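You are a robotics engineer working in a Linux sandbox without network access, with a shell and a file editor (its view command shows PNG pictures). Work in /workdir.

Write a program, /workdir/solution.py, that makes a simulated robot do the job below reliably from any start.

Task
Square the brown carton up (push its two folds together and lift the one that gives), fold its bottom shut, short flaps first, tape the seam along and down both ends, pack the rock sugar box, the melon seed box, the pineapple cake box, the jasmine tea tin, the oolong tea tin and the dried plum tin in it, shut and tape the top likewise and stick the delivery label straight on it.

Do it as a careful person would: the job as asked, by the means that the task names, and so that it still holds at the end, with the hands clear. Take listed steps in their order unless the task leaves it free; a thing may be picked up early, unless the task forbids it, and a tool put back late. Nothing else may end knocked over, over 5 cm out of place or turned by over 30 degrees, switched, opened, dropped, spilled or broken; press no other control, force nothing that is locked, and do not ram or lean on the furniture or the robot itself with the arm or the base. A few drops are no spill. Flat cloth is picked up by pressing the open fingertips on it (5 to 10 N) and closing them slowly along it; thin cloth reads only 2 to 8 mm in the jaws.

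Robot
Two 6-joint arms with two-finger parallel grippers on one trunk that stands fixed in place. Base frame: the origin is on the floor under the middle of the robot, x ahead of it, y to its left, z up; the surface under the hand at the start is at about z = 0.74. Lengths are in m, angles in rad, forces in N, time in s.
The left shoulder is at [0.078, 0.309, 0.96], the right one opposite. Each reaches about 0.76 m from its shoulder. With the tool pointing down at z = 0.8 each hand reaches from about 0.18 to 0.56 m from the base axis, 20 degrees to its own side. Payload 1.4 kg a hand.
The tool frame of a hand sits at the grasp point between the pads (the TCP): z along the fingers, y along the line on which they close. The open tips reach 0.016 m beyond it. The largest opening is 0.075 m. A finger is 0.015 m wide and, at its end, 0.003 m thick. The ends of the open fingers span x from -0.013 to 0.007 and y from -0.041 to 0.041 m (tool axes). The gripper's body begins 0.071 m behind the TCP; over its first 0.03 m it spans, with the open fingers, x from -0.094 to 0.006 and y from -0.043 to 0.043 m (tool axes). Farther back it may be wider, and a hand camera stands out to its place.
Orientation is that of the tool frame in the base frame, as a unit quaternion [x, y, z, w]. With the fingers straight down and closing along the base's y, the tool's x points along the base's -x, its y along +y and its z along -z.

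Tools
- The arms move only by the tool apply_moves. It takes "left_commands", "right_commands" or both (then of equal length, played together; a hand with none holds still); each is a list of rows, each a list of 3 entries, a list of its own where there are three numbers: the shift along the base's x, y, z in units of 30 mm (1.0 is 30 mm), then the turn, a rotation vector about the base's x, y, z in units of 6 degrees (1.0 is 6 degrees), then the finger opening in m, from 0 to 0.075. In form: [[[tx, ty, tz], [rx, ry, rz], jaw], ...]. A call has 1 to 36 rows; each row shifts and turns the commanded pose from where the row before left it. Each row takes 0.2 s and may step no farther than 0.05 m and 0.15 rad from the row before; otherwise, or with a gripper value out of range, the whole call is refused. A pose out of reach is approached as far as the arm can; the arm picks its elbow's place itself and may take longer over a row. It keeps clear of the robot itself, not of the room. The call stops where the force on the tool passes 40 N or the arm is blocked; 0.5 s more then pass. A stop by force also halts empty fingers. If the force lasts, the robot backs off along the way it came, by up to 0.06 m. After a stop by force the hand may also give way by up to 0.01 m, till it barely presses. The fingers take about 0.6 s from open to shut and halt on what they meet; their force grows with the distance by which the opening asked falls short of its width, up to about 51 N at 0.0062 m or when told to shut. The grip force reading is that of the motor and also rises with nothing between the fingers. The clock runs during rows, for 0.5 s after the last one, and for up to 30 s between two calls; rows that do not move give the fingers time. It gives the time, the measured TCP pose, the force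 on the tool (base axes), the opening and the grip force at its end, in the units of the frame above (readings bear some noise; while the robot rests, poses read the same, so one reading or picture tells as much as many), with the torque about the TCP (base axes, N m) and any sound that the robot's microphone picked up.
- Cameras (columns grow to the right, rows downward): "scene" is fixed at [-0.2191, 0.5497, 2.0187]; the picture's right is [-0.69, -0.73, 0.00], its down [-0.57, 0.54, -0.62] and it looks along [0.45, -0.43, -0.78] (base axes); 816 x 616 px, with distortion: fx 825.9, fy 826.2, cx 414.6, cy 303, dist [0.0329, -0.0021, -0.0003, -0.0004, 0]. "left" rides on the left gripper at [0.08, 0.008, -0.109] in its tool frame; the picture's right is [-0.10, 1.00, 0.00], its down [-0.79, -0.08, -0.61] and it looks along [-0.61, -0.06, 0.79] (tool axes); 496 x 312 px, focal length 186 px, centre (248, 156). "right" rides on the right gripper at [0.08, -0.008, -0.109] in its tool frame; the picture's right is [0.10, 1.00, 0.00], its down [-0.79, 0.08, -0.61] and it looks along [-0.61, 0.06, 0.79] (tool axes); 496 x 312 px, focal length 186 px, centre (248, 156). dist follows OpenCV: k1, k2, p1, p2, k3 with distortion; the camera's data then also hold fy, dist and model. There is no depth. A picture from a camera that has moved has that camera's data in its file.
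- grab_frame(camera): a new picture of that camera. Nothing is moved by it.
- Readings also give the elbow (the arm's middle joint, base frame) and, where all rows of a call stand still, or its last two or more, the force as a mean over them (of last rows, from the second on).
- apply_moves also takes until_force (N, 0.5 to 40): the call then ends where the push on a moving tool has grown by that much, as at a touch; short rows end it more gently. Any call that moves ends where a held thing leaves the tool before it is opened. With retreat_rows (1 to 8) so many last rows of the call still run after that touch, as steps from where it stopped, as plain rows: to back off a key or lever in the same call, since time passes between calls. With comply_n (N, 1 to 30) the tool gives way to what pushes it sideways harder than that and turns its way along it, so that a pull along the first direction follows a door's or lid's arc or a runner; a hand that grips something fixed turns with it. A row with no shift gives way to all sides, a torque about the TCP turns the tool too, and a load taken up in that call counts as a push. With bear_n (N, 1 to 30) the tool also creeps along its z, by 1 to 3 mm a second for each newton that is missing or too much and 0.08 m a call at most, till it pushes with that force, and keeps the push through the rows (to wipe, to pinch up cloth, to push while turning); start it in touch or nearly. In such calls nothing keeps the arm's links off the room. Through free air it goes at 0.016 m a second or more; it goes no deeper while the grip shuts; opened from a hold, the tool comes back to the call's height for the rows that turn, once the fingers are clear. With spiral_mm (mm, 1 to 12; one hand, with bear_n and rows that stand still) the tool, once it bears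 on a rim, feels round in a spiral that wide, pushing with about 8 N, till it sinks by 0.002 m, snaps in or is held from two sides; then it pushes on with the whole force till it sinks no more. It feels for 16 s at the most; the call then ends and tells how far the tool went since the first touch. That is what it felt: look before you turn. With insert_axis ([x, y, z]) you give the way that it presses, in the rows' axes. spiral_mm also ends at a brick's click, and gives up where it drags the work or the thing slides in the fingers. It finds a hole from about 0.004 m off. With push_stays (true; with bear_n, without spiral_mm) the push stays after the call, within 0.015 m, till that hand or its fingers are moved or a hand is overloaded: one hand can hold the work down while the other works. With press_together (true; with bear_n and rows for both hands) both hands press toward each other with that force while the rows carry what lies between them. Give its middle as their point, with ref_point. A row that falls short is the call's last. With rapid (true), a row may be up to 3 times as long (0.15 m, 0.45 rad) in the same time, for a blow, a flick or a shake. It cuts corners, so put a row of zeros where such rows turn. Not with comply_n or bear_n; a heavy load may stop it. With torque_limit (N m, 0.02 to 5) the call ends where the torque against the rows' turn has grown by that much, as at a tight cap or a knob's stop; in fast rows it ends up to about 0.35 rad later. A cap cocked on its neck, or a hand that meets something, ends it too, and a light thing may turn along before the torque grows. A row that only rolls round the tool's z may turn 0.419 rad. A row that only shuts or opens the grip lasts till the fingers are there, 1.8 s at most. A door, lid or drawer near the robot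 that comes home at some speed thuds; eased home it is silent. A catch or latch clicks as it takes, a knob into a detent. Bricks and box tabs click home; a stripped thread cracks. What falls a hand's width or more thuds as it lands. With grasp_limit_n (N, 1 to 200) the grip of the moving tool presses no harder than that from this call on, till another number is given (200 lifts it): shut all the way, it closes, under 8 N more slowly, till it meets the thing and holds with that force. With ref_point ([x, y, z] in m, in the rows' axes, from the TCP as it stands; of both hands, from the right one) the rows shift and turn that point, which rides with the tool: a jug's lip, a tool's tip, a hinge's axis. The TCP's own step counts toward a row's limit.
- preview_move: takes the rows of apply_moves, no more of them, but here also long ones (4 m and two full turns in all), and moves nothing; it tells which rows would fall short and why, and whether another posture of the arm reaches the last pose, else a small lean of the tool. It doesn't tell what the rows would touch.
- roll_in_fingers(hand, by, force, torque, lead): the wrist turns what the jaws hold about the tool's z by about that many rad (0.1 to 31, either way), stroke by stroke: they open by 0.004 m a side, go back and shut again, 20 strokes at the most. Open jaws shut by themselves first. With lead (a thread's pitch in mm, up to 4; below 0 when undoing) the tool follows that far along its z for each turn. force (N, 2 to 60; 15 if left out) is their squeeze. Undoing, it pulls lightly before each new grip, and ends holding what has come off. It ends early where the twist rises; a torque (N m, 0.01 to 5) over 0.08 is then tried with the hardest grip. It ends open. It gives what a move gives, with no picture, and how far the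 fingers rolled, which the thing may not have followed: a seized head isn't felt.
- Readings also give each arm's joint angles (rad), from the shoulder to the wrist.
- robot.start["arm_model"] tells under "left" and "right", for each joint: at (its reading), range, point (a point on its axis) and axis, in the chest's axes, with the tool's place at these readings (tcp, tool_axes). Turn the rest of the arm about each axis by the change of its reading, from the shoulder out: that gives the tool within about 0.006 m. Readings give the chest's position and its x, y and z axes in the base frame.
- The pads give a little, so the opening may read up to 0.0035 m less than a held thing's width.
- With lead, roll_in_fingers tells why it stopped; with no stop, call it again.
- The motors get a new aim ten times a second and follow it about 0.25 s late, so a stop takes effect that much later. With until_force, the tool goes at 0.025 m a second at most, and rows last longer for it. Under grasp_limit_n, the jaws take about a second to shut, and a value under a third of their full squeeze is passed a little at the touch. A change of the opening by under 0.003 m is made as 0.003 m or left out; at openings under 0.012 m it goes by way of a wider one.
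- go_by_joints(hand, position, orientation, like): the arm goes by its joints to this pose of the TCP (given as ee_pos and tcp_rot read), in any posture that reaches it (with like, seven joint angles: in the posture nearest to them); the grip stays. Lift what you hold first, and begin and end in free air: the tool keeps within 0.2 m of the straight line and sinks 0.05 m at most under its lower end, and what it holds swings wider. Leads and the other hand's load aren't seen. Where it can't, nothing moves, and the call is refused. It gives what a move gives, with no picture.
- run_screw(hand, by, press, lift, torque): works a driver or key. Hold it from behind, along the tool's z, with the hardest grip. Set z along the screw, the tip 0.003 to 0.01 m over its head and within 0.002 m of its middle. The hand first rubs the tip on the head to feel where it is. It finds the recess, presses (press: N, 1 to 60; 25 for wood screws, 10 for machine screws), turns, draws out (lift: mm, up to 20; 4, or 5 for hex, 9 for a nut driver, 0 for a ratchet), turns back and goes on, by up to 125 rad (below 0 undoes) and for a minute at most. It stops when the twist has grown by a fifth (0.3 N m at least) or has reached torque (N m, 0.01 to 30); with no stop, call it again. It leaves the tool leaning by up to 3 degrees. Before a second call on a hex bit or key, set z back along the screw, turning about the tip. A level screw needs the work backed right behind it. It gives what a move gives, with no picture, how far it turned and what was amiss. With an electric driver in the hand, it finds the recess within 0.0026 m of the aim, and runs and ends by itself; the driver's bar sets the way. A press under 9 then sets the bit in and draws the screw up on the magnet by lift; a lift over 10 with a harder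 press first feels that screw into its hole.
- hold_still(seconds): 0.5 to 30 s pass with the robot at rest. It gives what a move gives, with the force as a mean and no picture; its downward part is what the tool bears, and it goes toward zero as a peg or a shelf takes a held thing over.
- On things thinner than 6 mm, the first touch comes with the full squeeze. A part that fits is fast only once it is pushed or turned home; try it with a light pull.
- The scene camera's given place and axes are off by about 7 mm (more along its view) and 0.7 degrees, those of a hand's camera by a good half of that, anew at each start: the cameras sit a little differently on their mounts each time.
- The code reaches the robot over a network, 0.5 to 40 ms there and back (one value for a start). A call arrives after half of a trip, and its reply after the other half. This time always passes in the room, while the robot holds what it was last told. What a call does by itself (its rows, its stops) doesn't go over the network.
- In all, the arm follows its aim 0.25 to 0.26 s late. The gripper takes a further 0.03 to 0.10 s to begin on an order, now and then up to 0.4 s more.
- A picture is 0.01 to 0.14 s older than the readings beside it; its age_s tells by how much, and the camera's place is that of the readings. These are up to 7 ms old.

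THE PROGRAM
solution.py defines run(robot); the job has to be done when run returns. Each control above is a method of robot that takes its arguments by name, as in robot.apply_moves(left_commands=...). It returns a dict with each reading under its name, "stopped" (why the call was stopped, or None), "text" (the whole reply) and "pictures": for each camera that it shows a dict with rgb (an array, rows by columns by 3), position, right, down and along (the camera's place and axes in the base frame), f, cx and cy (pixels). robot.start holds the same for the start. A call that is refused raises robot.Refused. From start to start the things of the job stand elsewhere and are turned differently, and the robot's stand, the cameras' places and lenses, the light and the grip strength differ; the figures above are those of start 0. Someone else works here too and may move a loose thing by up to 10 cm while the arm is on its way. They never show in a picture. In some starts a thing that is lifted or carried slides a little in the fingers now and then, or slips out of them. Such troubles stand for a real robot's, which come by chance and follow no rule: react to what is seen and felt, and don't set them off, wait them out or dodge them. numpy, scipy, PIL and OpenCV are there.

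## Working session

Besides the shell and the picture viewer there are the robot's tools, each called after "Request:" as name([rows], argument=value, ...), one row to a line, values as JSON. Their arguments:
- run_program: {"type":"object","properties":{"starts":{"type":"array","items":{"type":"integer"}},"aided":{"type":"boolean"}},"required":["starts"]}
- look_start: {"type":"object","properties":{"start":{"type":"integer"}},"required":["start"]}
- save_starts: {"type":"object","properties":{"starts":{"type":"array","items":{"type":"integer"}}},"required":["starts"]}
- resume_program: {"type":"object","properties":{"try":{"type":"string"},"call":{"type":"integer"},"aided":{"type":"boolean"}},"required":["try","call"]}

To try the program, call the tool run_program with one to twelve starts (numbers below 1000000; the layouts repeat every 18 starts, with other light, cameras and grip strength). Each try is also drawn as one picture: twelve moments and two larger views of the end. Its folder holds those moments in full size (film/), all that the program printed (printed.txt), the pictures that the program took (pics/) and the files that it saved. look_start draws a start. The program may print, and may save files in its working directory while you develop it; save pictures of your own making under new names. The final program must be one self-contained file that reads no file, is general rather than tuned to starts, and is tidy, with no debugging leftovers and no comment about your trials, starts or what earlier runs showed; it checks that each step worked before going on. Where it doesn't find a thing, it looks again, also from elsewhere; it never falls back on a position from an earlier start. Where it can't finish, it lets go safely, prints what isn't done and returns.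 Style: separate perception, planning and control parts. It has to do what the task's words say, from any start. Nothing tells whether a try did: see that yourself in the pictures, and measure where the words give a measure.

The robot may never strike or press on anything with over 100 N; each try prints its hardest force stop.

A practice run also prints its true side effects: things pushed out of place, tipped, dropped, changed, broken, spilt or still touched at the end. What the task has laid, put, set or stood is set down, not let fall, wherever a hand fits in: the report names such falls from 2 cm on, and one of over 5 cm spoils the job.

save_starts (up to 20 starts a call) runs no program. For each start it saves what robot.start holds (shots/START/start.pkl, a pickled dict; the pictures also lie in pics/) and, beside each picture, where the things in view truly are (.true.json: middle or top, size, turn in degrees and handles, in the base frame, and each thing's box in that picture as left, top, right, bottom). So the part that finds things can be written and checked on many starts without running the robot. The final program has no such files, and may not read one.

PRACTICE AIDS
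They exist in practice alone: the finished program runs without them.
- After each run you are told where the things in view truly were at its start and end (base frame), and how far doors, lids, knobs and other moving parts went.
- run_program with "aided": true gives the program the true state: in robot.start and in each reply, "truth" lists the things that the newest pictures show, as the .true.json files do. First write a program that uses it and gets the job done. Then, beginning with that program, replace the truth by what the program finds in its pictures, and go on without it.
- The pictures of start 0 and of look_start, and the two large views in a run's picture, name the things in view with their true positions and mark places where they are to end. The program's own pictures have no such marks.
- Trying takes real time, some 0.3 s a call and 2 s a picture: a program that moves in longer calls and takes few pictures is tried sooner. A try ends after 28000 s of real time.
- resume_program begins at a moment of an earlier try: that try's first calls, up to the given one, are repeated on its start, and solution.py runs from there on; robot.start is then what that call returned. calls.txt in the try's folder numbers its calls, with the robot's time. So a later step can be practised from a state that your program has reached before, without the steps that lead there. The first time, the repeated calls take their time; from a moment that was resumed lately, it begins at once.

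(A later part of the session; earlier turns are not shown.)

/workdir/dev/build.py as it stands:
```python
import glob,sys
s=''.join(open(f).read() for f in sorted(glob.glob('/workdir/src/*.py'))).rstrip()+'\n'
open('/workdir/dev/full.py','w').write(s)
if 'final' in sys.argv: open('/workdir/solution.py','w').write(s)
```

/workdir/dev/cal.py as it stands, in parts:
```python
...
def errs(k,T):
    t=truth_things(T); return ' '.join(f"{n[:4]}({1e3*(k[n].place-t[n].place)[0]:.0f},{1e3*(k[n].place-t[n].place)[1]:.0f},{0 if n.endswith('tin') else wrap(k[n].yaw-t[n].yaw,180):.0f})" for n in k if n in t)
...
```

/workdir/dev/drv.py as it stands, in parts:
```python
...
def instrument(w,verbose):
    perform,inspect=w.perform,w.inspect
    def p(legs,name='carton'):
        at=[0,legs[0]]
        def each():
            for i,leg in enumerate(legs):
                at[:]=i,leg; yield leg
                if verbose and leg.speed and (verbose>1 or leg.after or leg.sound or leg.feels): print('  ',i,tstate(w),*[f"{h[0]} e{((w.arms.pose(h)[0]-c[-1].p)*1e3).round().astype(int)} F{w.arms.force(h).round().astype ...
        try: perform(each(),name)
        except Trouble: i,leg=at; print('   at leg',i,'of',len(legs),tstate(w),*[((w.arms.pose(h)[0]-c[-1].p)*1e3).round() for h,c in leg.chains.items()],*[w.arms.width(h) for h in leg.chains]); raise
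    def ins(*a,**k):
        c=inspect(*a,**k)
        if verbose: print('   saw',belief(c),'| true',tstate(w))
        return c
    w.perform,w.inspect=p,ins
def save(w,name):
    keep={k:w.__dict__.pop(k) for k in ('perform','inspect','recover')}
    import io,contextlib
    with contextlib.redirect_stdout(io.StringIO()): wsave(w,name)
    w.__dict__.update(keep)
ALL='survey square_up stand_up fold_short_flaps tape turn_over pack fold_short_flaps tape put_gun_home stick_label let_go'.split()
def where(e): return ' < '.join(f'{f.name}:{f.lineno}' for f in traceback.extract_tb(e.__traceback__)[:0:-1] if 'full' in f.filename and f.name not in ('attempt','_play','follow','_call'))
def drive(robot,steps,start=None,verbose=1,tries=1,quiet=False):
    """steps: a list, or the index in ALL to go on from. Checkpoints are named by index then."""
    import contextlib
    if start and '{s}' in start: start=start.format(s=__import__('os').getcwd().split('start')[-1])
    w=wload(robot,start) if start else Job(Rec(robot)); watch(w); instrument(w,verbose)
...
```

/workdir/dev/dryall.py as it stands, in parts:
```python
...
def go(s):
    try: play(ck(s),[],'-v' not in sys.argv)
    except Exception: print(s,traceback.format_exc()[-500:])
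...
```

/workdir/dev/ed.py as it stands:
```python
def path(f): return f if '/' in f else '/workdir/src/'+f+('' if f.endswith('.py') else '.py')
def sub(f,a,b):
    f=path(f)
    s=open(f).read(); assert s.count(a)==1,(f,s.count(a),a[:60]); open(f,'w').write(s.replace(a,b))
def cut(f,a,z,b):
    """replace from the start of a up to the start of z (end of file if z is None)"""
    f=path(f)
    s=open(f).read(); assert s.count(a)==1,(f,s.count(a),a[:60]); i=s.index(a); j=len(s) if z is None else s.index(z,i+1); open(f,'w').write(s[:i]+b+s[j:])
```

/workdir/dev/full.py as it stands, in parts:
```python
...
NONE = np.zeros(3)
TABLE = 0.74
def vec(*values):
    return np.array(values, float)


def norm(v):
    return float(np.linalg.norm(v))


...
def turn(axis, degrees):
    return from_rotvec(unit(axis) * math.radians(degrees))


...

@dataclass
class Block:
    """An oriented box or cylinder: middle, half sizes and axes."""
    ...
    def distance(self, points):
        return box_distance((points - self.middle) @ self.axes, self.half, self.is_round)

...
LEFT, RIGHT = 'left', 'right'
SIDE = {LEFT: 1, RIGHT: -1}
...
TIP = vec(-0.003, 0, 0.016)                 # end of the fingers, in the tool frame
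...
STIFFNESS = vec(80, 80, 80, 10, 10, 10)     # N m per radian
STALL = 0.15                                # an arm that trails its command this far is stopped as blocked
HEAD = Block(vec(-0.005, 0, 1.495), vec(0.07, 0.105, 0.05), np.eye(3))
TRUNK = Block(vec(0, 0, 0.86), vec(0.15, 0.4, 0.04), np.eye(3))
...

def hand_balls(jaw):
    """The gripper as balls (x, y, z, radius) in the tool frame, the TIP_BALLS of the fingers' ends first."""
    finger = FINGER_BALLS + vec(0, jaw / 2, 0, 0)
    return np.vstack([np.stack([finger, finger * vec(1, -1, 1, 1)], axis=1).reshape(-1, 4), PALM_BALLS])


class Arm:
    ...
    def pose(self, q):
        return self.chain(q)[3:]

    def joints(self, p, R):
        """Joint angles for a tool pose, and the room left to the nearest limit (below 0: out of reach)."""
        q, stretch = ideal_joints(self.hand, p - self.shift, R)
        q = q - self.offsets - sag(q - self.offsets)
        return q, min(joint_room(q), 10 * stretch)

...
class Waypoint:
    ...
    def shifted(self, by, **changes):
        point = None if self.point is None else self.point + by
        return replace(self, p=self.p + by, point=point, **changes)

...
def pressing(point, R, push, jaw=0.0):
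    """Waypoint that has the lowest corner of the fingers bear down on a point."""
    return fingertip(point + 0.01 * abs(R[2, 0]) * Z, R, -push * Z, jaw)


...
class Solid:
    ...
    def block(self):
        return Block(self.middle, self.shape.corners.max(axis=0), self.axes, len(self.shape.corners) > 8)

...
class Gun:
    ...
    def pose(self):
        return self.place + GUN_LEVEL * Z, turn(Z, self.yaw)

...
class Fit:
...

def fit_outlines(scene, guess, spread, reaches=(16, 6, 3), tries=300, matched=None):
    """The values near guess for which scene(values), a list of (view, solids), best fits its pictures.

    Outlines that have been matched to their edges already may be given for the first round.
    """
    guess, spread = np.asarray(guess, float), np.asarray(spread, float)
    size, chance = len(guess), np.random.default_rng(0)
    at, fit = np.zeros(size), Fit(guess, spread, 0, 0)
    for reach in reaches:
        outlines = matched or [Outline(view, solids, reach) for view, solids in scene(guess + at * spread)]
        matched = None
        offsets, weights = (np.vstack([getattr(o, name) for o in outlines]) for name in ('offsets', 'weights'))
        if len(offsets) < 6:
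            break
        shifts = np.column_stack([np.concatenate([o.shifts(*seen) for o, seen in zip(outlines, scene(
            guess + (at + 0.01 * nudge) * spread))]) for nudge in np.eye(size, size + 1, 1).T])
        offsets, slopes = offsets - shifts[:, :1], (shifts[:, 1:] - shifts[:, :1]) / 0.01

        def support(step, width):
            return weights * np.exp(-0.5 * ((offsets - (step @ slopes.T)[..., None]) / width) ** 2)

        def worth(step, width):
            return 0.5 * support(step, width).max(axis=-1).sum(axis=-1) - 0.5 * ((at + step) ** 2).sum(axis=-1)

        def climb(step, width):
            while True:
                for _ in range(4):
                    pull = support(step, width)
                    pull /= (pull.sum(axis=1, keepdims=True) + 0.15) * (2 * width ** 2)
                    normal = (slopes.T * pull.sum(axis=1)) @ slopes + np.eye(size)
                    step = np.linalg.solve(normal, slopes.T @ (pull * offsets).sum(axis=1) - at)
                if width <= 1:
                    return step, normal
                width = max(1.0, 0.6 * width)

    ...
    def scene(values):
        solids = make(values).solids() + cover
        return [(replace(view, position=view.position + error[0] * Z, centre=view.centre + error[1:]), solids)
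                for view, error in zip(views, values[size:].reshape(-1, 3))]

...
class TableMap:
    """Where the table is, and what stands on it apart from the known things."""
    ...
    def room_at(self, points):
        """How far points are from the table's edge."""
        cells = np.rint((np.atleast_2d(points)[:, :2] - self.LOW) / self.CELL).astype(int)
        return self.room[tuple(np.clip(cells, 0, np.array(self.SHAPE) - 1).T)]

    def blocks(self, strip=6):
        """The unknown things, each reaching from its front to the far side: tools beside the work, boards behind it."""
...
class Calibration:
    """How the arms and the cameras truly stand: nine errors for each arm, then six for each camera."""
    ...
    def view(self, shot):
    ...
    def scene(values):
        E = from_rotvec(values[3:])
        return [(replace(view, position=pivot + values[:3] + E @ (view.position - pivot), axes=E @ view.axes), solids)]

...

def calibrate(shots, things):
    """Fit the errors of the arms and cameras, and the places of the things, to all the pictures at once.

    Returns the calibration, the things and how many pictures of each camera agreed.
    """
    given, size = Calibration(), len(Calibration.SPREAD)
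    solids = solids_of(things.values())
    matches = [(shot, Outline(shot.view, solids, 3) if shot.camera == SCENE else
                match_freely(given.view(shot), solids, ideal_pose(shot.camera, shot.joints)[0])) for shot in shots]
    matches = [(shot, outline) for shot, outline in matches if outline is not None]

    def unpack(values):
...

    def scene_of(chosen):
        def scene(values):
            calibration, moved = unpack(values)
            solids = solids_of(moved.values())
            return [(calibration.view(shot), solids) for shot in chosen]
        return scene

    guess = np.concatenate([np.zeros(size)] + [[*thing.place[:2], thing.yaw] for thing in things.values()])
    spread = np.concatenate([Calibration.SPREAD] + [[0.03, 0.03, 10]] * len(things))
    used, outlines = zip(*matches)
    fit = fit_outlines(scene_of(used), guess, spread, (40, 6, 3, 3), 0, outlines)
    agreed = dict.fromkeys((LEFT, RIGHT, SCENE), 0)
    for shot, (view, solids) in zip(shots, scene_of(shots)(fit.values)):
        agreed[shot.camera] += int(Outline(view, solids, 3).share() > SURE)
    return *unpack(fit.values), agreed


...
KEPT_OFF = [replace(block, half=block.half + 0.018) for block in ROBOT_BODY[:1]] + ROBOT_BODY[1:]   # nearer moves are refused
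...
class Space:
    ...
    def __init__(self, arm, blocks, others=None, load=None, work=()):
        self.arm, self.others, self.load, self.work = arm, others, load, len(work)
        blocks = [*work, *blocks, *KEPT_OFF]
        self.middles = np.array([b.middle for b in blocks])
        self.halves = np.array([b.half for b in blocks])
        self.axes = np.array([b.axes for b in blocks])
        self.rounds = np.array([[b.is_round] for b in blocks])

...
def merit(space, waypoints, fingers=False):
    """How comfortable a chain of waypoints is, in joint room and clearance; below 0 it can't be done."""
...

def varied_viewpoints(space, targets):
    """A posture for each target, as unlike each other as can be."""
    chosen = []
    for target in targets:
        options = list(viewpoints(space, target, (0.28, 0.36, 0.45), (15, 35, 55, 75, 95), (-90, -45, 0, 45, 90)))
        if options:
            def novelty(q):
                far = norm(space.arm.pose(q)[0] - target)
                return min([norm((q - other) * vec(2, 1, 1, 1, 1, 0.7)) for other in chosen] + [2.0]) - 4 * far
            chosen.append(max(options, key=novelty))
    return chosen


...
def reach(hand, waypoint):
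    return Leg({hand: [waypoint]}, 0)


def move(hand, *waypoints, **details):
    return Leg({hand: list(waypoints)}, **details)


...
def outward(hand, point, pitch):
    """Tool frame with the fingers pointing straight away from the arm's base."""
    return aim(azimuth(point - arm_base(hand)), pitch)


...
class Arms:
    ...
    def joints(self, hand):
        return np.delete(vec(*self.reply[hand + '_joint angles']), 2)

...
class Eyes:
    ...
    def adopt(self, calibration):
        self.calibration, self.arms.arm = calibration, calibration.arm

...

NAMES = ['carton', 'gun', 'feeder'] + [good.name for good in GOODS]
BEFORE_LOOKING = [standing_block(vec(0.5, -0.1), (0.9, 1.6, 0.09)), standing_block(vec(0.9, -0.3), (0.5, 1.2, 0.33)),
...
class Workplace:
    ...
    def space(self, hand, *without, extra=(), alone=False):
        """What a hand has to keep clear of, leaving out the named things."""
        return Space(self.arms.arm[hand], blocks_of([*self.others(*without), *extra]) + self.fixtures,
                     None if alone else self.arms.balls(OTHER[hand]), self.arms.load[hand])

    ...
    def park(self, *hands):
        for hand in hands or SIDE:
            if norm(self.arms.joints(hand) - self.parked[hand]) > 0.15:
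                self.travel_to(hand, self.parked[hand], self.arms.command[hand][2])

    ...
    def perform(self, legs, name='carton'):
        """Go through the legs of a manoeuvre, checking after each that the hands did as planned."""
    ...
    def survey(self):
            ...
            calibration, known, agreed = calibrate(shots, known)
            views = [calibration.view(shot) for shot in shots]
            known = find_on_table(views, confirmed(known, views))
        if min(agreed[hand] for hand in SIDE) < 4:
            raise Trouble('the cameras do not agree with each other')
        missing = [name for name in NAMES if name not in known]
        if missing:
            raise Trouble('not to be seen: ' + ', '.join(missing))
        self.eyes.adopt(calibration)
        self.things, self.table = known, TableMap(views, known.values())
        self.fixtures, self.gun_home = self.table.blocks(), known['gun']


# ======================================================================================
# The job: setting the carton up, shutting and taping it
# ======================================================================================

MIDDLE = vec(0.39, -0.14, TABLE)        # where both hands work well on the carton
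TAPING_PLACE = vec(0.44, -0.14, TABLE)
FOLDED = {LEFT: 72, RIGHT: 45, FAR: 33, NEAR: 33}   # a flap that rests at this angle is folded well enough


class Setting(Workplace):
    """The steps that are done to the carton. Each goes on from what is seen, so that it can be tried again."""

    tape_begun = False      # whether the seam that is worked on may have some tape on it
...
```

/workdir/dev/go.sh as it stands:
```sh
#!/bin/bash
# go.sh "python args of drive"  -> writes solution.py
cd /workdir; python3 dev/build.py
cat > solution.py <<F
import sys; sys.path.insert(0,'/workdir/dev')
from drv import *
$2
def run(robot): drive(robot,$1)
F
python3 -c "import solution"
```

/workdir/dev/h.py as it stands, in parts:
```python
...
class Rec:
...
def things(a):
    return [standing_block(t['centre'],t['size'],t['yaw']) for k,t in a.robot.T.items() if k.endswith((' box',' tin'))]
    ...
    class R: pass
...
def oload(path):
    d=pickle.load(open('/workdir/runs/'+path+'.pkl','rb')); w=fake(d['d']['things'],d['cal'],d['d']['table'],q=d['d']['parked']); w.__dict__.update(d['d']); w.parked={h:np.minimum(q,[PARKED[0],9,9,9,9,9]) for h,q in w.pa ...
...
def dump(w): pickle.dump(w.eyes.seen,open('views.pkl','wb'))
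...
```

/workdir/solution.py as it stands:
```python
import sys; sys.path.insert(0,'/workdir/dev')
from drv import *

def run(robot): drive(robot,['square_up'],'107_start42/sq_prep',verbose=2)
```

```bash
cd /workdir && cat > /tmp/e.py <<'E'
import sys; sys.path.insert(0,'dev')
from ed import *
sub('d_vision',"def fit_outlines(scene, guess, spread, reaches=(16, 6, 3), tries=300, matched=None):","def fit_outlines(scene, guess, spread, reaches=(16, 6, 3), tries=300, matched=None, misses=lambda values: ()):")
sub('d_vision',"""may be given for the first round.
""","""may be given for the first round. Other
    measurements come in as misses(values), each in units of its own scatter.
""")
sub('d_vision',"""        shifts = np.column_stack([np.concatenate([o.shifts(*seen) for o, seen in zip(outlines, scene(
            guess + (at + 0.01 * nudge) * spread))]) for nudge in np.eye(size, size + 1, 1).T])
        offsets, slopes = offsets - shifts[:, :1], (shifts[:, 1:] - shifts[:, :1]) / 0.01
""","""        nudged = guess + (at + 0.01 * np.eye(size, size + 1, 1).T) * spread
        shifts = np.column_stack([np.concatenate([o.shifts(*seen) for o, seen in zip(outlines, scene(v))]) for v in nudged])
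        offsets, slopes = offsets - shifts[:, :1], (shifts[:, 1:] - shifts[:, :1]) / 0.01
        missed = np.column_stack([vec(*misses(values)) for values in nudged])
        rates = (missed[:, 1:] - missed[:, :1]) / 0.01
""")
sub('d_vision',"""(slopes.T * pull.sum(axis=1)) @ slopes + np.eye(size)
                    step = np.linalg.solve(normal, slopes.T @ (pull * offsets).sum(axis=1) - at)""","""(slopes.T * pull.sum(axis=1)) @ slopes + rates.T @ rates + np.eye(size)
                    step = np.linalg.solve(normal, slopes.T @ (pull * offsets).sum(axis=1) - rates.T @ missed[:, 0] - at)""")
sub('d_wfind',"def calibrate(shots, things):","def calibrate(shots, things, touches=()):")
sub('d_wfind',"""    Returns the calibration, the things and how many""","""    Touches are hands with their joint readings while their shut fingers bore on the table.
    Returns the calibration, the things and how many""")
sub('d_wfind',"""    guess = np.concatenate([np.zeros(size)] +""","""    def misses(values):
        arm = Calibration(values[:size]).arm
        return [(lowest_of_tips(*arm[hand].pose(q)) - TABLE + TOUCH_GIVE) / 0.0008 for hand, q in touches]

    guess = np.concatenate([np.zeros(size)] +""")
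sub('d_wfind',"(40, 6, 3, 3), 0, outlines)","(40, 6, 3, 3), 0, outlines, misses)")
sub('d_wfind',"""@dataclass
class Shot:""","""TOUCH_GIVE = 0.0015     # how far arm and fingertips give, unread, when they bear on the table


@dataclass
class Shot:""")
sub('b_arm',"""def hand_balls(jaw):""","""def lowest_of_tips(p, R):
    \"\"\"The height of the lowest corner of the shut fingers' ends.\"\"\"
    return (p + R @ TIP)[2] - np.abs(R[2, :2]) @ vec(0.01, 0.003)


def hand_balls(jaw):""")
sub('b_arm',"STALL = 0.15                                # an arm that trails its command this far is stopped as blocked\n","")
sub('e_travel',"""def varied_viewpoints(""","""def table_touches(space, table, targets):
    \"\"\"Waypoints that have the shut fingers bear on bare table near the targets, each at another slant.\"\"\"
    hand = space.arm.hand
    spots = [vec(x, y, TABLE) for x in np.arange(0.24, 0.64, 0.025) for y in np.arange(-0.6, 0.4, 0.025)]
    for target, (pitch, lean) in zip(targets, ((50, 0), (75, 30), (75, -30))):
        for spot in sorted(spots, key=lambda spot: norm(spot - target))[:200]:
            touch = pressing(spot, outward(hand, spot, pitch) @ turn(X, SIDE[hand] * lean), 5)
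            if table.room_at(spot)[0] > 0.04 and merit(space, [touch.shifted(up * Z) for up in (0.018, 0.06)], True) > 0.8:
                if min(block.distance(spot[None])[0] for block in space.blocks) > 0.025:
                    yield touch
                    break


def varied_viewpoints(""")
sub('e_travel',"""        blocks = [*work, *blocks, *KEPT_OFF]
""","""        self.blocks = blocks = [*work, *blocks, *KEPT_OFF]
""")
sub('h_work',"""        self.eyes.adopt(calibration)
        self.things, self.table = known, TableMap(views, known.values())
        self.fixtures, self.gun_home = self.table.blocks(), known['gun']
""","""        self.eyes.adopt(calibration)
        self.things, self.table = known, TableMap(views, known.values())
        self.fixtures = self.table.blocks()
        touches = [*self.touch_table(LEFT, goods, MIDDLE, between), *self.touch_table(RIGHT, between, MIDDLE, gun)]
        calibration, self.things, _ = calibrate(shots, known, touches)
        self.eyes.adopt(calibration)
        self.gun_home = self.things['gun']

    def touch_table(self, hand, *targets):
        \"\"\"Bear on the table near each target; yields the hand with its joint readings there.\"\"\"
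        for touch in table_touches(self.space(hand), self.table, targets):
            above = touch.shifted(0.05 * Z, force=NONE)
            self.perform([reach(hand, above), move(hand, above.shifted(-0.04 * Z), touch.shifted(-0.004 * Z), rows=4)])
            yield hand, self.arms.joints(hand)
            self.arms.go(hand, above.shifted(-0.045 * Z), above, rows=2)
        self.park(hand)
""")
sub('i_setup',"MIDDLE = vec(0.39, -0.14, TABLE)        # where both hands work well on the carton\n","")
sub('h_work',"NAMES = [","MIDDLE = vec(0.39, -0.14, TABLE)        # where both hands work well on the carton\nNAMES = [")
sub('dev/drv.py',"    w.perform,w.inspect=p,ins\n","""    w.perform,w.inspect=p,ins
    cal=full.calibrate
    def c(shots,things,touches=()):
        r=cal(shots,things,touches)
        if touches:
            f=lambda arm:np.round([1e3*(lowest_of_tips(*arm[h].pose(q))-TABLE) for h,q in touches],1)
            print('   touches',''.join(h[0] for h,q in touches),f(w.arms.arm),'->',f(r[0].arm),'\\n   before',errs(things,w.arms.robot.T))
            pickle.dump(([replace(s,view=replace(s.view,rgb=s.view.rgb.astype(np.float16))) for s in shots],things,touches,w.arms.robot.T),open('cal.pkl','wb'))
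        return r
    full.calibrate=c
""")
E
python3 /tmp/e.py && python3 dev/build.py && cat dev/dryall.py dev/dry.py; nproc
```

```text
"""dry runs of real surveys: dryall.py [-v] starts"""
from dry import *
import glob
def ck(s): return sorted(glob.glob(f'/workdir/runs/*_start{s}/0.pkl'))[-1][14:-4]
def go(s):
    try: play(ck(s),[],'-v' not in sys.argv)
    except Exception: print(s,traceback.format_exc()[-500:])
if __name__=='__main__':
    import multiprocessing; multiprocessing.Pool(2).map(go,[int(x) for x in sys.argv[1:] if x!='-v'] or [s for s in range(19,37) if glob.glob(f'/workdir/runs/*_start{s}/0.pkl')],1)

def stuck(s):
    w=oload(ck(s)); w.things,w.packed,w.arms.load=pickle.load(open(f'/tmp/dry_{s}.pkl','rb')); return w
"""run steps offline with perfect arms and eyes"""
from drv import *
def dry(w,log=None):
    a=w.arms; w.ratings=[]
    def put(h,q,jaw):
        p,M=ideal_pose(h,q); a.reply.update({h+'_ee_pos':p,h+'_tcp_rot':Rotation.from_matrix(M).as_quat(),h+'_joint angles':np.insert(q,2,0),h+'_width':jaw}); a.command[h]=(p,M,jaw)
    def follow(speed=0,rows=0,**chains):
        for h,c in chains.items():
            for x in c: a._command_for(h,x)
            put(h,a.arm[h].joints(c[-1].p,c[-1].R)[0],c[-1].jaw)
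    a.follow=follow; a.by_joints=lambda h,qs,jaw:put(h,qs[-1],jaw); a.settle=a.wait=lambda *x:None; a.heard=lambda s:True
    perform=w.perform
    w.perform=lambda legs,*n:perform([replace(l,width=None) for l in legs],*n); w.attempt=lambda f,*x,**k:f(*x)
    def take(c):
        w.ratings.append(c.hand[0]+' '+c.good.name.split()[0]+'>'*c.packs); a.load[c.hand]=held(c.good,c.taking[1]); a.go(c.hand,replace(c.taking[0],jaw=0)); return (0,1)
    w.take=take
    def inspect(*g,**k): w.park(); return w.things['carton']
    w.inspect=inspect; w.find=lambda n,*x,**k:w.things[n]; w.refresh=lambda:None
    w.is_taped=lambda:True; w.is_there=lambda g:g.name!='label'; w.see_label=lambda:label_on(w.carton,-1); w.eyes.look=lambda c:None; full.colour_share=lambda *a:0
    m=w.manoeuvre
    def man(options,what,name='carton'):
        options=list(options); c=w.things[name]; r=w.planner(name).choose(options,c)[1]; w.ratings.append(f'{what}@{c.place[0]:.2f},{c.place[1]:.2f},{c.yaw:.0f}={r:.1f}'.replace('the ','').replace('0.','.')); m(options,what,name)
    def grip(h,jaw,limit=None): put(h,a.joints(h),jaw); return jaw
    a.grip=grip
    w.manoeuvre=man
    return w
ALL='square_up stand_up fold_short_flaps tape turn_over pack fold_short_flaps tape put_gun_home stick_label'.split()
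def load(path):
    if not path.isdigit(): return oload(path.replace('@','087_start'))
    import off; w=off.world(int(path)); w.shapes=[]; w.gun_home=w.things['gun']; return w
def play(path,steps,quiet=False):
    w=dry(load(path)); t0=time.process_time()
    try:
        for s in steps or ALL: n,*x=s.split(); t1=time.process_time(); getattr(w,n)(*x); w.ratings+=[f'{n} {time.process_time()-t1:.0f}s =0']*(time.process_time()-t1>25)
    except Trouble as e: pickle.dump((w.things,w.packed,w.arms.load),open('/tmp/dry_'+path.split('/')[0].split('start')[-1]+'.pkl','wb')); w.ratings.append(f'TROUBLE {e} in {s} '+' < '.join(f.name for f in traceback.extract_tb(e.__traceback__)[:1:-1] if 'full' in f.filename))
    low=lambda r:'TROUBLE' in r or '=' in r and float(r.split('=')[1])<0.25
    print(path,'; '.join(r for r in w.ratings if not quiet or low(r)),f'| n {len(w.ratings)} cpu {time.process_time()-t0:.0f}',flush=True); return w
def one(s): play(str(s),[],True)
if __name__=='__main__':
    if sys.argv[1]=='all':
        import multiprocessing; multiprocessing.Pool(2).map(one,[int(x) for x in sys.argv[2:]] or range(18),1)
    else: play(sys.argv[1],sys.argv[2:])
2
```

```bash
cd /workdir && sed -i "s/def man(options,what,name='carton'):/def man(options,what,name='carton',floor=0.0):/; s/m(options,what,name)$/m(options,what,name,floor)/" dev/dry.py
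python3 - <<'E'
import sys; sys.path.insert(0,'dev')
from h import *
w=oload('096_start42/0')
for hand,t in ((LEFT,[vec(.5,.1,TABLE),MIDDLE,vec(.45,0,TABLE)]),(RIGHT,[vec(.45,0,TABLE),MIDDLE,w.things['gun'].place])):
    t0=time.process_time(); print(hand,[x.point for x in table_touches(w.space(hand),w.table,t)],time.process_time()-t0)
E
dev/go.sh "0,tries=3,quiet=True"
```

```text
left [array([0.54 , 0.075, 0.746]), array([ 0.34 , -0.1  ,  0.743]), array([0.49 , 0.025, 0.743])] 0.07388717600000005
right [array([ 0.465, -0.025,  0.746]), array([ 0.34 , -0.1  ,  0.743]), array([ 0.49 , -0.55 ,  0.743])] 0.04049845799999996
```

Request:
run_program(starts=[48,49,50,51,52,53], aided=true)

```text
start 48: the program ran to its end; ended at 510 s after 216 calls; force stops 1, the hardest at 40 N; side effects: tea carton left bottom is still touched; picture: runs/110_start48/film.png
truly, at the start (base frame, m): rock sugar box middle [0.392, 0.275, 0.758], turned 57.0 degrees; brown carton inside top [0.455, -0.052, 0.818], turned -85.0 degrees; melon seed box middle [0.502, 0.233, 0.759], turned 36.0 degrees; pineapple cake box middle [0.499, 0.132, 0.755], turned -41.0 degrees; jasmine tea tin middle [0.632, 0.176, 0.76], turned -52.0 degrees; oolong tea tin middle [0.77, 0.181, 0.76], turned 44.0 degrees; dried plum tin middle [0.687, 0.26, 0.757], turned -84.0 degrees; delivery label middle [0.74, 0.022, 0.815], turned -88.0 degrees; brown carton front bottom flap middle [0.411, -0.055, 0.742], turned to 0.0 degrees (shut 90.0, open 0.0); brown carton left bottom flap middle [0.412, -0.02, 0.748], turned to 0.0 degrees (shut 90.0, open 0.0); brown carton back bottom flap middle [0.423, -0.205, 0.751], turned to 0.0 degrees (shut 90.0, open 0.0); brown carton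 left wall middle [0.497, -0.013, 0.748], turned to 2.0 degrees (shut 90.0, open 0.0); brown carton back wall middle [0.512, -0.198, 0.751], turned to 178.0 degrees (shut 90.0, open 0.0); brown carton left top flap middle [0.582, -0.007, 0.748], turned to 0.0 degrees (shut 90.0, open 0.0); brown carton front top flap middle [0.588, -0.041, 0.742], turned to 0.0 degrees (shut 90.0, open 0.0); brown carton back top flap middle [0.6, -0.191, 0.751], turned to 0.0 degrees (shut 90.0, open 0.0)
truly, at the end (base frame, m): brown carton middle [0.368, -0.117, 0.866], turned -88.0 degrees; rock sugar box middle [0.392, 0.275, 0.758], turned 57.0 degrees; brown carton inside top [0.445, -0.114, 0.911], turned -88.0 degrees; melon seed box middle [0.502, 0.233, 0.759], turned 36.0 degrees; pineapple cake box middle [0.499, 0.132, 0.755], turned -41.0 degrees; jasmine tea tin middle [0.632, 0.176, 0.76], turned -52.0 degrees; oolong tea tin middle [0.77, 0.181, 0.76], turned 44.0 degrees; dried plum tin middle [0.687, 0.26, 0.757], turned -84.0 degrees; delivery label middle [0.74, 0.022, 0.815], turned -88.0 degrees; brown carton front bottom flap middle [0.369, -0.117, 0.955], turned to 1.4 degrees (shut 90.0, open 0.0); brown carton left bottom flap middle [0.441, -0.006, 0.951], turned to 1.5 degrees (shut 90.0, open 0.0); brown carton left wall middle [0.441, -0.005, 0.866], turned to 87.4 degrees (shut 90.0, open 0.0); brown carton right bottom flap middle [0.449, -0.191, 0.917], turned to 84.0 degrees (shut 90.0, open 0.0); brown carton back bottom flap middle [0.522, -0.117, 0.955], turned to 0.0 degrees (shut 90.0, open 0.0); brown carton left top flap middle [0.441, -0.005, 0.782], turned to -0.0 degrees (shut 90.0, open 0.0); brown carton back wall middle [0.522,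 -0.117, 0.866], turned to 92.6 degrees (shut 90.0, open 0.0)
truly, parts that move: brown carton front bottom flap turns from 90 (shut) to 0 (open) degrees: 0 at the start, 0 to 5.4 on the way, 1.4 at the end; brown carton left bottom flap turns from 90 (shut) to 0 (open) degrees: 0 at the start, 0 to 2.4 on the way, 1.5 at the end; brown carton back bottom flap turns from 90 (shut) to 0 (open) degrees: 0 at the start, 0 to 0 on the way, 0 at the end; brown carton left wall turns from 90 (shut) to 0 (open) degrees: 2 at the start, 2 to 135 on the way, 87.4 at the end; brown carton back wall turns from 90 (shut) to 0 (open) degrees: 178 at the start, 45 to 178 on the way, 92.6 at the end; brown carton left top flap turns from 90 (shut) to 0 (open) degrees: 0 at the start, 0 to 0 on the way, -0 at the end; brown carton front top flap turns from 90 (shut) to 0 (open) degrees: 0 at the start, -1.1 to 0.1 on the way, -0.2 at the end; brown carton back top flap turns from 90 (shut) to 0 (open) degrees: 0 at the start, 0 to 0 on the way, 0 at the end
TROUBLE in 3 right hand out of reach, approached as far as the arm can: row 5 (row 5: joint 4 at its end (1 is at the shoulder) | go:2346 < draw_back:2587 < back_off:2595 < recover:2612 call 216 recovered at [145, 211]

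start 49: the program ran to its end; ended at 1813 s after 795 calls; force stops 0; side effects: none; picture: runs/110_start49/film.png
truly, at the start (base frame, m): brown carton middle [0.419, -0.168, 0.742], turned -73.0 degrees; rock sugar box middle [0.283, 0.184, 0.758], turned 61.0 degrees; brown carton inside top [0.376, -0.181, 0.818], turned -73.0 degrees; melon seed box middle [0.382, 0.164, 0.759], turned 44.0 degrees; pineapple cake box middle [0.508, 0.206, 0.755], turned -53.0 degrees; jasmine tea tin middle [0.289, 0.022, 0.76], turned -49.0 degrees; oolong tea tin middle [0.515, 0.065, 0.76], turned 126.0 degrees; dried plum tin middle [0.636, 0.137, 0.757], turned 70.0 degrees; delivery label middle [0.672, -0.091, 0.815], turned -119.0 degrees; brown carton left bottom flap middle [0.328, -0.159, 0.748], turned to 0.0 degrees (shut 90.0, open 0.0); brown carton front bottom flap middle [0.334, -0.194, 0.742], turned to 0.0 degrees (shut 90.0, open 0.0); brown carton left wall middle [0.409, -0.135, 0.748], turned to 2.0 degrees (shut 90.0, open 0.0); brown carton back bottom flap middle [0.377, -0.337, 0.751], turned to 0.0 degrees (shut 90.0, open 0.0); brown carton left top flap middle [0.49, -0.11, 0.748], turned to 0.0 degrees (shut 90.0, open 0.0); brown carton front top flap middle [0.504, -0.143, 0.742], turned to 0.0 degrees (shut 90.0, open 0.0); brown carton back wall middle [0.462, -0.312, 0.751], turned to 178.0 degrees (shut 90.0, open 0.0)
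truly, at the end (base frame, m): brown carton middle [0.433, -0.008, 0.792], turned -118.0 degrees; delivery label middle [0.392, 0.012, 0.845], turned -27.0 degrees
truly, parts that move: brown carton left bottom flap turns from 90 (shut) to 0 (open) degrees: 0 at the start, 0 to 154.1 on the way, 89.7 at the end; brown carton front bottom flap turns from 90 (shut) to 0 (open) degrees: 0 at the start, 0 to 90.4 on the way, 90 at the end; brown carton left wall turns from 90 (shut) to 0 (open) degrees: 2 at the start, 2 to 135 on the way, 89.6 at the end; brown carton back bottom flap turns from 90 (shut) to 0 (open) degrees: 0 at the start, -1.8 to 90.3 on the way, 90 at the end; brown carton left top flap turns from 90 (shut) to 0 (open) degrees: 0 at the start, -1.5 to 151.8 on the way, 90.7 at the end; brown carton front top flap turns from 90 (shut) to 0 (open) degrees: 0 at the start, -1.2 to 90.3 on the way, 90.1 at the end; brown carton back wall turns from 90 (shut) to 0 (open) degrees: 178 at the start, 45 to 178 on the way, 90.4 at the end; brown carton back top flap turns from 90 (shut) to 0 (open) degrees: 0 at the start, -2.9 to 90.3 on the way, 89.9 at the end
DONE recovered at []

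start 50: the program ran to its end; ended at 165 s after 69 calls; force stops 0; side effects: none; picture: runs/110_start50/film.png
truly, at the start (base frame, m): brown carton middle [0.352, -0.226, 0.742], turned -92.0 degrees; rock sugar box middle [0.257, 0.132, 0.758], turned 43.0 degrees; brown carton inside top [0.308, -0.225, 0.818], turned -92.0 degrees; melon seed box middle [0.364, 0.091, 0.759], turned -55.0 degrees; pineapple cake box middle [0.57, 0.122, 0.755], turned -83.0 degrees; jasmine tea tin middle [0.325, -0.048, 0.76], turned 120.0 degrees; oolong tea tin middle [0.435, 0.001, 0.76], turned 0.0 degrees; dried plum tin middle [0.481, 0.082, 0.757], turned 122.0 degrees; delivery label middle [0.587, -0.086, 0.815], turned -90.0 degrees; brown carton left wall middle [0.354, -0.191, 0.748], turned to 2.0 degrees (shut 90.0, open 0.0); brown carton left bottom flap middle [0.269, -0.188, 0.748], turned to 0.0 degrees (shut 90.0, open 0.0); brown carton front bottom flap middle [0.264, -0.223, 0.742], turned to 0.0 degrees (shut 90.0, open 0.0); brown carton back wall middle [0.347, -0.376, 0.751], turned to 178.0 degrees (shut 90.0, open 0.0); brown carton back bottom flap middle [0.258, -0.373, 0.751], turned to 0.0 degrees (shut 90.0, open 0.0); brown carton left top flap middle [0.439, -0.194, 0.748], turned to 0.0 degrees (shut 90.0, open 0.0); brown carton front top flap middle [0.441, -0.23, 0.742], turned to 0.0 degrees (shut 90.0, open 0.0)
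truly, at the end (base frame, m): brown carton middle [0.352, -0.226, 0.742], turned -92.0 degrees; rock sugar box middle [0.257, 0.132, 0.758], turned 43.0 degrees; brown carton inside top [0.308, -0.225, 0.818], turned -92.0 degrees; melon seed box middle [0.364, 0.091, 0.759], turned -55.0 degrees; pineapple cake box middle [0.57, 0.122, 0.755], turned -83.0 degrees; jasmine tea tin middle [0.325, -0.048, 0.76], turned 120.0 degrees; oolong tea tin middle [0.435, 0.001, 0.76], turned 0.0 degrees; dried plum tin middle [0.481, 0.082, 0.757], turned 122.0 degrees; delivery label middle [0.587, -0.086, 0.815], turned -90.0 degrees; brown carton back bottom flap middle [0.258, -0.373, 0.751], turned to 0.0 degrees (shut 90.0, open 0.0); brown carton right bottom flap middle [0.261, -0.408, 0.744], turned to -0.0 degrees (shut 90.0, open 0.0); brown carton back wall middle [0.347, -0.376, 0.751], turned to 178.0 degrees (shut 90.0, open 0.0); brown carton right wall middle [0.346, -0.411, 0.744], turned to 2.0 degrees (shut 90.0, open 0.0); brown carton front bottom flap middle [0.264, -0.223, 0.742], turned to 0.0 degrees (shut 90.0, open 0.0); brown carton left bottom flap middle [0.269, -0.188, 0.748], turned to 0.0 degrees (shut 90.0, open 0.0); red tape gun middle [0.363, -0.552, 0.769], turned 3.0 degrees
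truly, parts that move: brown carton left wall turns from 90 (shut) to 0 (open) degrees: 2 at the start, 2 to 2 on the way, 2 at the end; brown carton left bottom flap turns from 90 (shut) to 0 (open) degrees: 0 at the start, 0 to 0 on the way, 0 at the end; brown carton front bottom flap turns from 90 (shut) to 0 (open) degrees: 0 at the start, 0 to 0 on the way, 0 at the end; brown carton back wall turns from 90 (shut) to 0 (open) degrees: 178 at the start, 178 to 178 on the way, 178 at the end; brown carton back bottom flap turns from 90 (shut) to 0 (open) degrees: 0 at the start, 0 to 0 on the way, 0 at the end; brown carton left top flap turns from 90 (shut) to 0 (open) degrees: 0 at the start, 0 to 0 on the way, 0 at the end; brown carton front top flap turns from 90 (shut) to 0 (open) degrees: 0 at the start, 0 to 0 on the way, 0 at the end; brown carton right bottom flap turns from 90 (shut) to 0 (open) degrees: -0 at the start, -0 to -0 on the way, -0 at the end
TROUBLE in 1 there is no room to work on the carton | station:1531 < make_room:2678 < square_up:2687 call 69 recovered at [53, 61]

start 51: the program ran to its end; ended at 1903 s after 915 calls; force stops 0; side effects: none; picture: runs/110_start51/film.png
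truly, at the start (base frame, m): brown carton middle [0.382, -0.215, 0.742], turned -75.0 degrees; rock sugar box middle [0.395, 0.12, 0.758], turned -60.0 degrees; brown carton inside top [0.339, -0.226, 0.818], turned -75.0 degrees; melon seed box middle [0.454, -0.004, 0.759], turned 178.0 degrees; pineapple cake box middle [0.618, 0.006, 0.755], turned 69.0 degrees; jasmine tea tin middle [0.359, 0.032, 0.76], turned 62.0 degrees; oolong tea tin middle [0.622, 0.103, 0.76], turned 25.0 degrees; dried plum tin middle [0.531, 0.14, 0.757], turned 54.0 degrees; delivery label middle [0.617, -0.142, 0.815], turned -89.0 degrees; brown carton front bottom flap middle [0.296, -0.237, 0.742], turned to 0.0 degrees (shut 90.0, open 0.0); brown carton left bottom flap middle [0.291, -0.202, 0.748], turned to 0.0 degrees (shut 90.0, open 0.0); brown carton left wall middle [0.373, -0.181, 0.748], turned to 2.0 degrees (shut 90.0, open 0.0); brown carton back bottom flap middle [0.334, -0.382, 0.751], turned to 0.0 degrees (shut 90.0, open 0.0); brown carton back wall middle [0.42, -0.36, 0.751], turned to 178.0 degrees (shut 90.0, open 0.0); brown carton left top flap middle [0.456, -0.159, 0.748], turned to 0.0 degrees (shut 90.0, open 0.0); brown carton front top flap middle [0.468, -0.192, 0.742], turned to 0.0 degrees (shut 90.0, open 0.0)
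truly, at the end (base frame, m): brown carton middle [0.422, -0.114, 0.792], turned -11.0 degrees; rock sugar box middle [0.395, 0.12, 0.758], turned -60.0 degrees; brown carton inside top [0.407, -0.189, 0.748], turned -11.0 degrees; melon seed box middle [0.454, -0.004, 0.759], turned 178.0 degrees; pineapple cake box middle [0.618, 0.006, 0.755], turned 69.0 degrees; jasmine tea tin middle [0.486, -0.167, 0.767], turned 59.0 degrees; oolong tea tin middle [0.622, 0.103, 0.76], turned 25.0 degrees; dried plum tin middle [0.531, 0.14, 0.757], turned 54.0 degrees; delivery label middle [0.617, -0.142, 0.815], turned -89.0 degrees; brown carton back top flap middle [0.392, -0.265, 0.881], turned to -0.4 degrees (shut 90.0, open 0.0); brown carton left top flap middle [0.297, -0.168, 0.877], turned to 0.0 degrees (shut 90.0, open 0.0); label feeder middle [0.643, -0.142, 0.777], turned -89.0 degrees; brown carton front top flap middle [0.422, -0.114, 0.881], turned to 0.2 degrees (shut 90.0, open 0.0); brown carton back wall middle [0.392, -0.264, 0.792], turned to 90.0 degrees (shut 90.0, open 0.0); brown carton right top flap middle [0.517, -0.21, 0.877], turned to 0.0 degrees (shut 90.0, open 0.0); brown carton left wall middle [0.297, -0.168, 0.792], turned to 90.0 degrees (shut 90.0, open 0.0)
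truly, parts that move: brown carton front bottom flap turns from 90 (shut) to 0 (open) degrees: 0 at the start, -2.2 to 90.3 on the way, 90.1 at the end; brown carton left bottom flap turns from 90 (shut) to 0 (open) degrees: 0 at the start, 0 to 155.1 on the way, 90.1 at the end; brown carton left wall turns from 90 (shut) to 0 (open) degrees: 2 at the start, 2 to 135 on the way, 90 at the end; brown carton back bottom flap turns from 90 (shut) to 0 (open) degrees: 0 at the start, 0 to 90.3 on the way, 90 at the end; brown carton back wall turns from 90 (shut) to 0 (open) degrees: 178 at the start, 45 to 178 on the way, 90 at the end; brown carton left top flap turns from 90 (shut) to 0 (open) degrees: 0 at the start, 0 to 0 on the way, 0 at the end; brown carton front top flap turns from 90 (shut) to 0 (open) degrees: 0 at the start, -0.5 to 0.5 on the way, 0.2 at the end; brown carton back top flap turns from 90 (shut) to 0 (open) degrees: 0 at the start, -0.5 to 1.3 on the way, -0.4 at the end
TROUBLE in 6 the goods do not stay where they are seen | pack_one:2887 < pack:2893 call 915 recovered at [428, 472, 516, 560, 605, 649, 693, 738, 782, 826, 871]

start 52: the program ran to its end; ended at 1162 s after 479 calls; force stops 0; side effects: none; picture: runs/110_start52/film.png
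truly, at the start (base frame, m): brown carton middle [0.444, -0.236, 0.742], turned -83.0 degrees; rock sugar box middle [0.477, 0.015, 0.758], turned 127.0 degrees; brown carton inside top [0.4, -0.241, 0.818], turned -83.0 degrees; melon seed box middle [0.41, -0.072, 0.759], turned -105.0 degrees; pineapple cake box middle [0.575, 0.01, 0.755], turned 156.0 degrees; jasmine tea tin middle [0.295, -0.06, 0.76], turned -51.0 degrees; oolong tea tin middle [0.276, 0.056, 0.76], turned -64.0 degrees; dried plum tin middle [0.65, -0.099, 0.757], turned -105.0 degrees; delivery label middle [0.628, -0.212, 0.815], turned -98.0 degrees; brown carton front bottom flap middle [0.356, -0.246, 0.742], turned to 0.0 degrees (shut 90.0, open 0.0); brown carton left bottom flap middle [0.356, -0.211, 0.748], turned to 0.0 degrees (shut 90.0, open 0.0); brown carton back bottom flap middle [0.373, -0.395, 0.751], turned to 0.0 degrees (shut 90.0, open 0.0); brown carton left wall middle [0.44, -0.201, 0.748], turned to 2.0 degrees (shut 90.0, open 0.0); brown carton back wall middle [0.462, -0.384, 0.751], turned to 178.0 degrees (shut 90.0, open 0.0); brown carton left top flap middle [0.525, -0.191, 0.748], turned to 0.0 degrees (shut 90.0, open 0.0); brown carton front top flap middle [0.533, -0.225, 0.742], turned to 0.0 degrees (shut 90.0, open 0.0)
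truly, at the end (base frame, m): brown carton middle [0.299, -0.288, 0.866], turned -58.0 degrees; rock sugar box middle [0.477, 0.015, 0.758], turned 127.0 degrees; brown carton inside top [0.364, -0.247, 0.911], turned -58.0 degrees; melon seed box middle [0.41, -0.07, 0.759], turned -105.0 degrees; pineapple cake box middle [0.575, 0.01, 0.755], turned 156.0 degrees; jasmine tea tin middle [0.295, -0.06, 0.76], turned -51.0 degrees; oolong tea tin middle [0.276, 0.056, 0.76], turned -64.0 degrees; dried plum tin middle [0.65, -0.099, 0.757], turned -105.0 degrees; delivery label middle [0.628, -0.212, 0.815], turned -98.0 degrees; brown carton front bottom flap middle [0.331, -0.268, 0.917], turned to 90.3 degrees (shut 90.0, open 0.0); brown carton right bottom flap middle [0.403, -0.31, 0.913], turned to 90.0 degrees (shut 90.0, open 0.0); brown carton right wall middle [0.423, -0.342, 0.866], turned to 90.0 degrees (shut 90.0, open 0.0); brown carton back bottom flap middle [0.396, -0.227, 0.917], turned to 90.3 degrees (shut 90.0, open 0.0); brown carton left bottom flap middle [0.324, -0.185, 0.909], turned to 96.1 degrees (shut 90.0, open 0.0); brown carton front top flap middle [0.299, -0.288, 0.778], turned to 0.7 degrees (shut 90.0, open 0.0); brown carton left wall middle [0.304, -0.153, 0.866], turned to 90.0 degrees (shut 90.0, open 0.0)
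truly, parts that move: brown carton front bottom flap turns from 90 (shut) to 0 (open) degrees: 0 at the start, -0.9 to 90.3 on the way, 90.3 at the end; brown carton left bottom flap turns from 90 (shut) to 0 (open) degrees: 0 at the start, 0 to 160.6 on the way, 96.1 at the end; brown carton back bottom flap turns from 90 (shut) to 0 (open) degrees: 0 at the start, -1 to 90.3 on the way, 90.3 at the end; brown carton left wall turns from 90 (shut) to 0 (open) degrees: 2 at the start, 2 to 135 on the way, 90 at the end; brown carton back wall turns from 90 (shut) to 0 (open) degrees: 178 at the start, 45 to 178 on the way, 90 at the end; brown carton left top flap turns from 90 (shut) to 0 (open) degrees: 0 at the start, 0 to 0.1 on the way, 0.1 at the end; brown carton front top flap turns from 90 (shut) to 0 (open) degrees: 0 at the start, -1.4 to 1.8 on the way, 0.7 at the end; brown carton back top flap turns from 90 (shut) to 0 (open) degrees: 0 at the start, 0 to 1.8 on the way, 0.7 at the end
TROUBLE in 4 the seam is not taped | tape:2794 call 479 recovered at [312, 392]

start 53: the program ran to its end; ended at 880 s after 381 calls; force stops 0; side effects: none; picture: runs/110_start53/film.png
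truly, at the start (base frame, m): rock sugar box middle [0.574, 0.239, 0.758], turned 177.0 degrees; brown carton inside top [0.392, -0.149, 0.818], turned -93.0 degrees; melon seed box middle [0.525, 0.013, 0.759], turned 143.0 degrees; pineapple cake box middle [0.418, 0.005, 0.755], turned 82.0 degrees; jasmine tea tin middle [0.275, 0.031, 0.76], turned 61.0 degrees; oolong tea tin middle [0.649, 0.185, 0.76], turned 34.0 degrees; dried plum tin middle [0.502, 0.15, 0.757], turned 132.0 degrees; delivery label middle [0.629, -0.04, 0.815], turned -90.0 degrees; brown carton front bottom flap middle [0.348, -0.147, 0.742], turned to 0.0 degrees (shut 90.0, open 0.0); brown carton left bottom flap middle [0.354, -0.112, 0.748], turned to 0.0 degrees (shut 90.0, open 0.0); brown carton back bottom flap middle [0.341, -0.297, 0.751], turned to 0.0 degrees (shut 90.0, open 0.0); brown carton left wall middle [0.438, -0.116, 0.748], turned to 2.0 degrees (shut 90.0, open 0.0); brown carton back wall middle [0.43, -0.301, 0.751], turned to 178.0 degrees (shut 90.0, open 0.0); brown carton left top flap middle [0.523, -0.12, 0.748], turned to 0.0 degrees (shut 90.0, open 0.0); brown carton front top flap middle [0.526, -0.155, 0.742], turned to 0.0 degrees (shut 90.0, open 0.0); brown carton back top flap middle [0.518, -0.305, 0.751], turned to 0.0 degrees (shut 90.0, open 0.0)
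truly, at the end (base frame, m): brown carton middle [0.382, -0.222, 0.866], turned -45.0 degrees; rock sugar box middle [0.574, 0.239, 0.758], turned 177.0 degrees; brown carton inside top [0.436, -0.167, 0.911], turned -45.0 degrees; melon seed box middle [0.525, 0.013, 0.759], turned 143.0 degrees; pineapple cake box middle [0.416, 0.012, 0.755], turned 74.0 degrees; jasmine tea tin middle [0.275, 0.031, 0.76], turned 61.0 degrees; oolong tea tin middle [0.649, 0.185, 0.76], turned 34.0 degrees; dried plum tin middle [0.502, 0.15, 0.757], turned 132.0 degrees; delivery label middle [0.629, -0.04, 0.815], turned -90.0 degrees; brown carton front bottom flap middle [0.409, -0.195, 0.917], turned to 90.2 degrees (shut 90.0, open 0.0); brown carton right bottom flap middle [0.489, -0.22, 0.913], turned to 90.0 degrees (shut 90.0, open 0.0); brown carton right wall middle [0.516, -0.247, 0.866], turned to 89.7 degrees (shut 90.0, open 0.0); brown carton back bottom flap middle [0.464, -0.141, 0.917], turned to 90.3 degrees (shut 90.0, open 0.0); brown carton left bottom flap middle [0.384, -0.115, 0.91], turned to 95.4 degrees (shut 90.0, open 0.0); brown carton left wall middle [0.358, -0.088, 0.866], turned to 89.7 degrees (shut 90.0, open 0.0); brown carton back wall middle [0.491, -0.114, 0.866], turned to 90.3 degrees (shut 90.0, open 0.0)
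truly, parts that move: brown carton front bottom flap turns from 90 (shut) to 0 (open) degrees: 0 at the start, 0 to 90.3 on the way, 90.2 at the end; brown carton left bottom flap turns from 90 (shut) to 0 (open) degrees: 0 at the start, 0 to 159.8 on the way, 95.4 at the end; brown carton back bottom flap turns from 90 (shut) to 0 (open) degrees: 0 at the start, -3.2 to 90.3 on the way, 90.3 at the end; brown carton left wall turns from 90 (shut) to 0 (open) degrees: 2 at the start, 2 to 135 on the way, 89.7 at the end; brown carton back wall turns from 90 (shut) to 0 (open) degrees: 178 at the start, 45 to 178 on the way, 90.3 at the end; brown carton left top flap turns from 90 (shut) to 0 (open) degrees: 0 at the start, 0 to 0.1 on the way, 0.1 at the end; brown carton front top flap turns from 90 (shut) to 0 (open) degrees: 0 at the start, -1.9 to 0.4 on the way, 0.4 at the end; brown carton back top flap turns from 90 (shut) to 0 (open) degrees: 0 at the start, 0 to 1.2 on the way, 1.2 at the end
TROUBLE in 4 the gun is not to be seen | find:2552 < take_gun:2736 < tape:2784 call 381 recovered at [288, 329]
```

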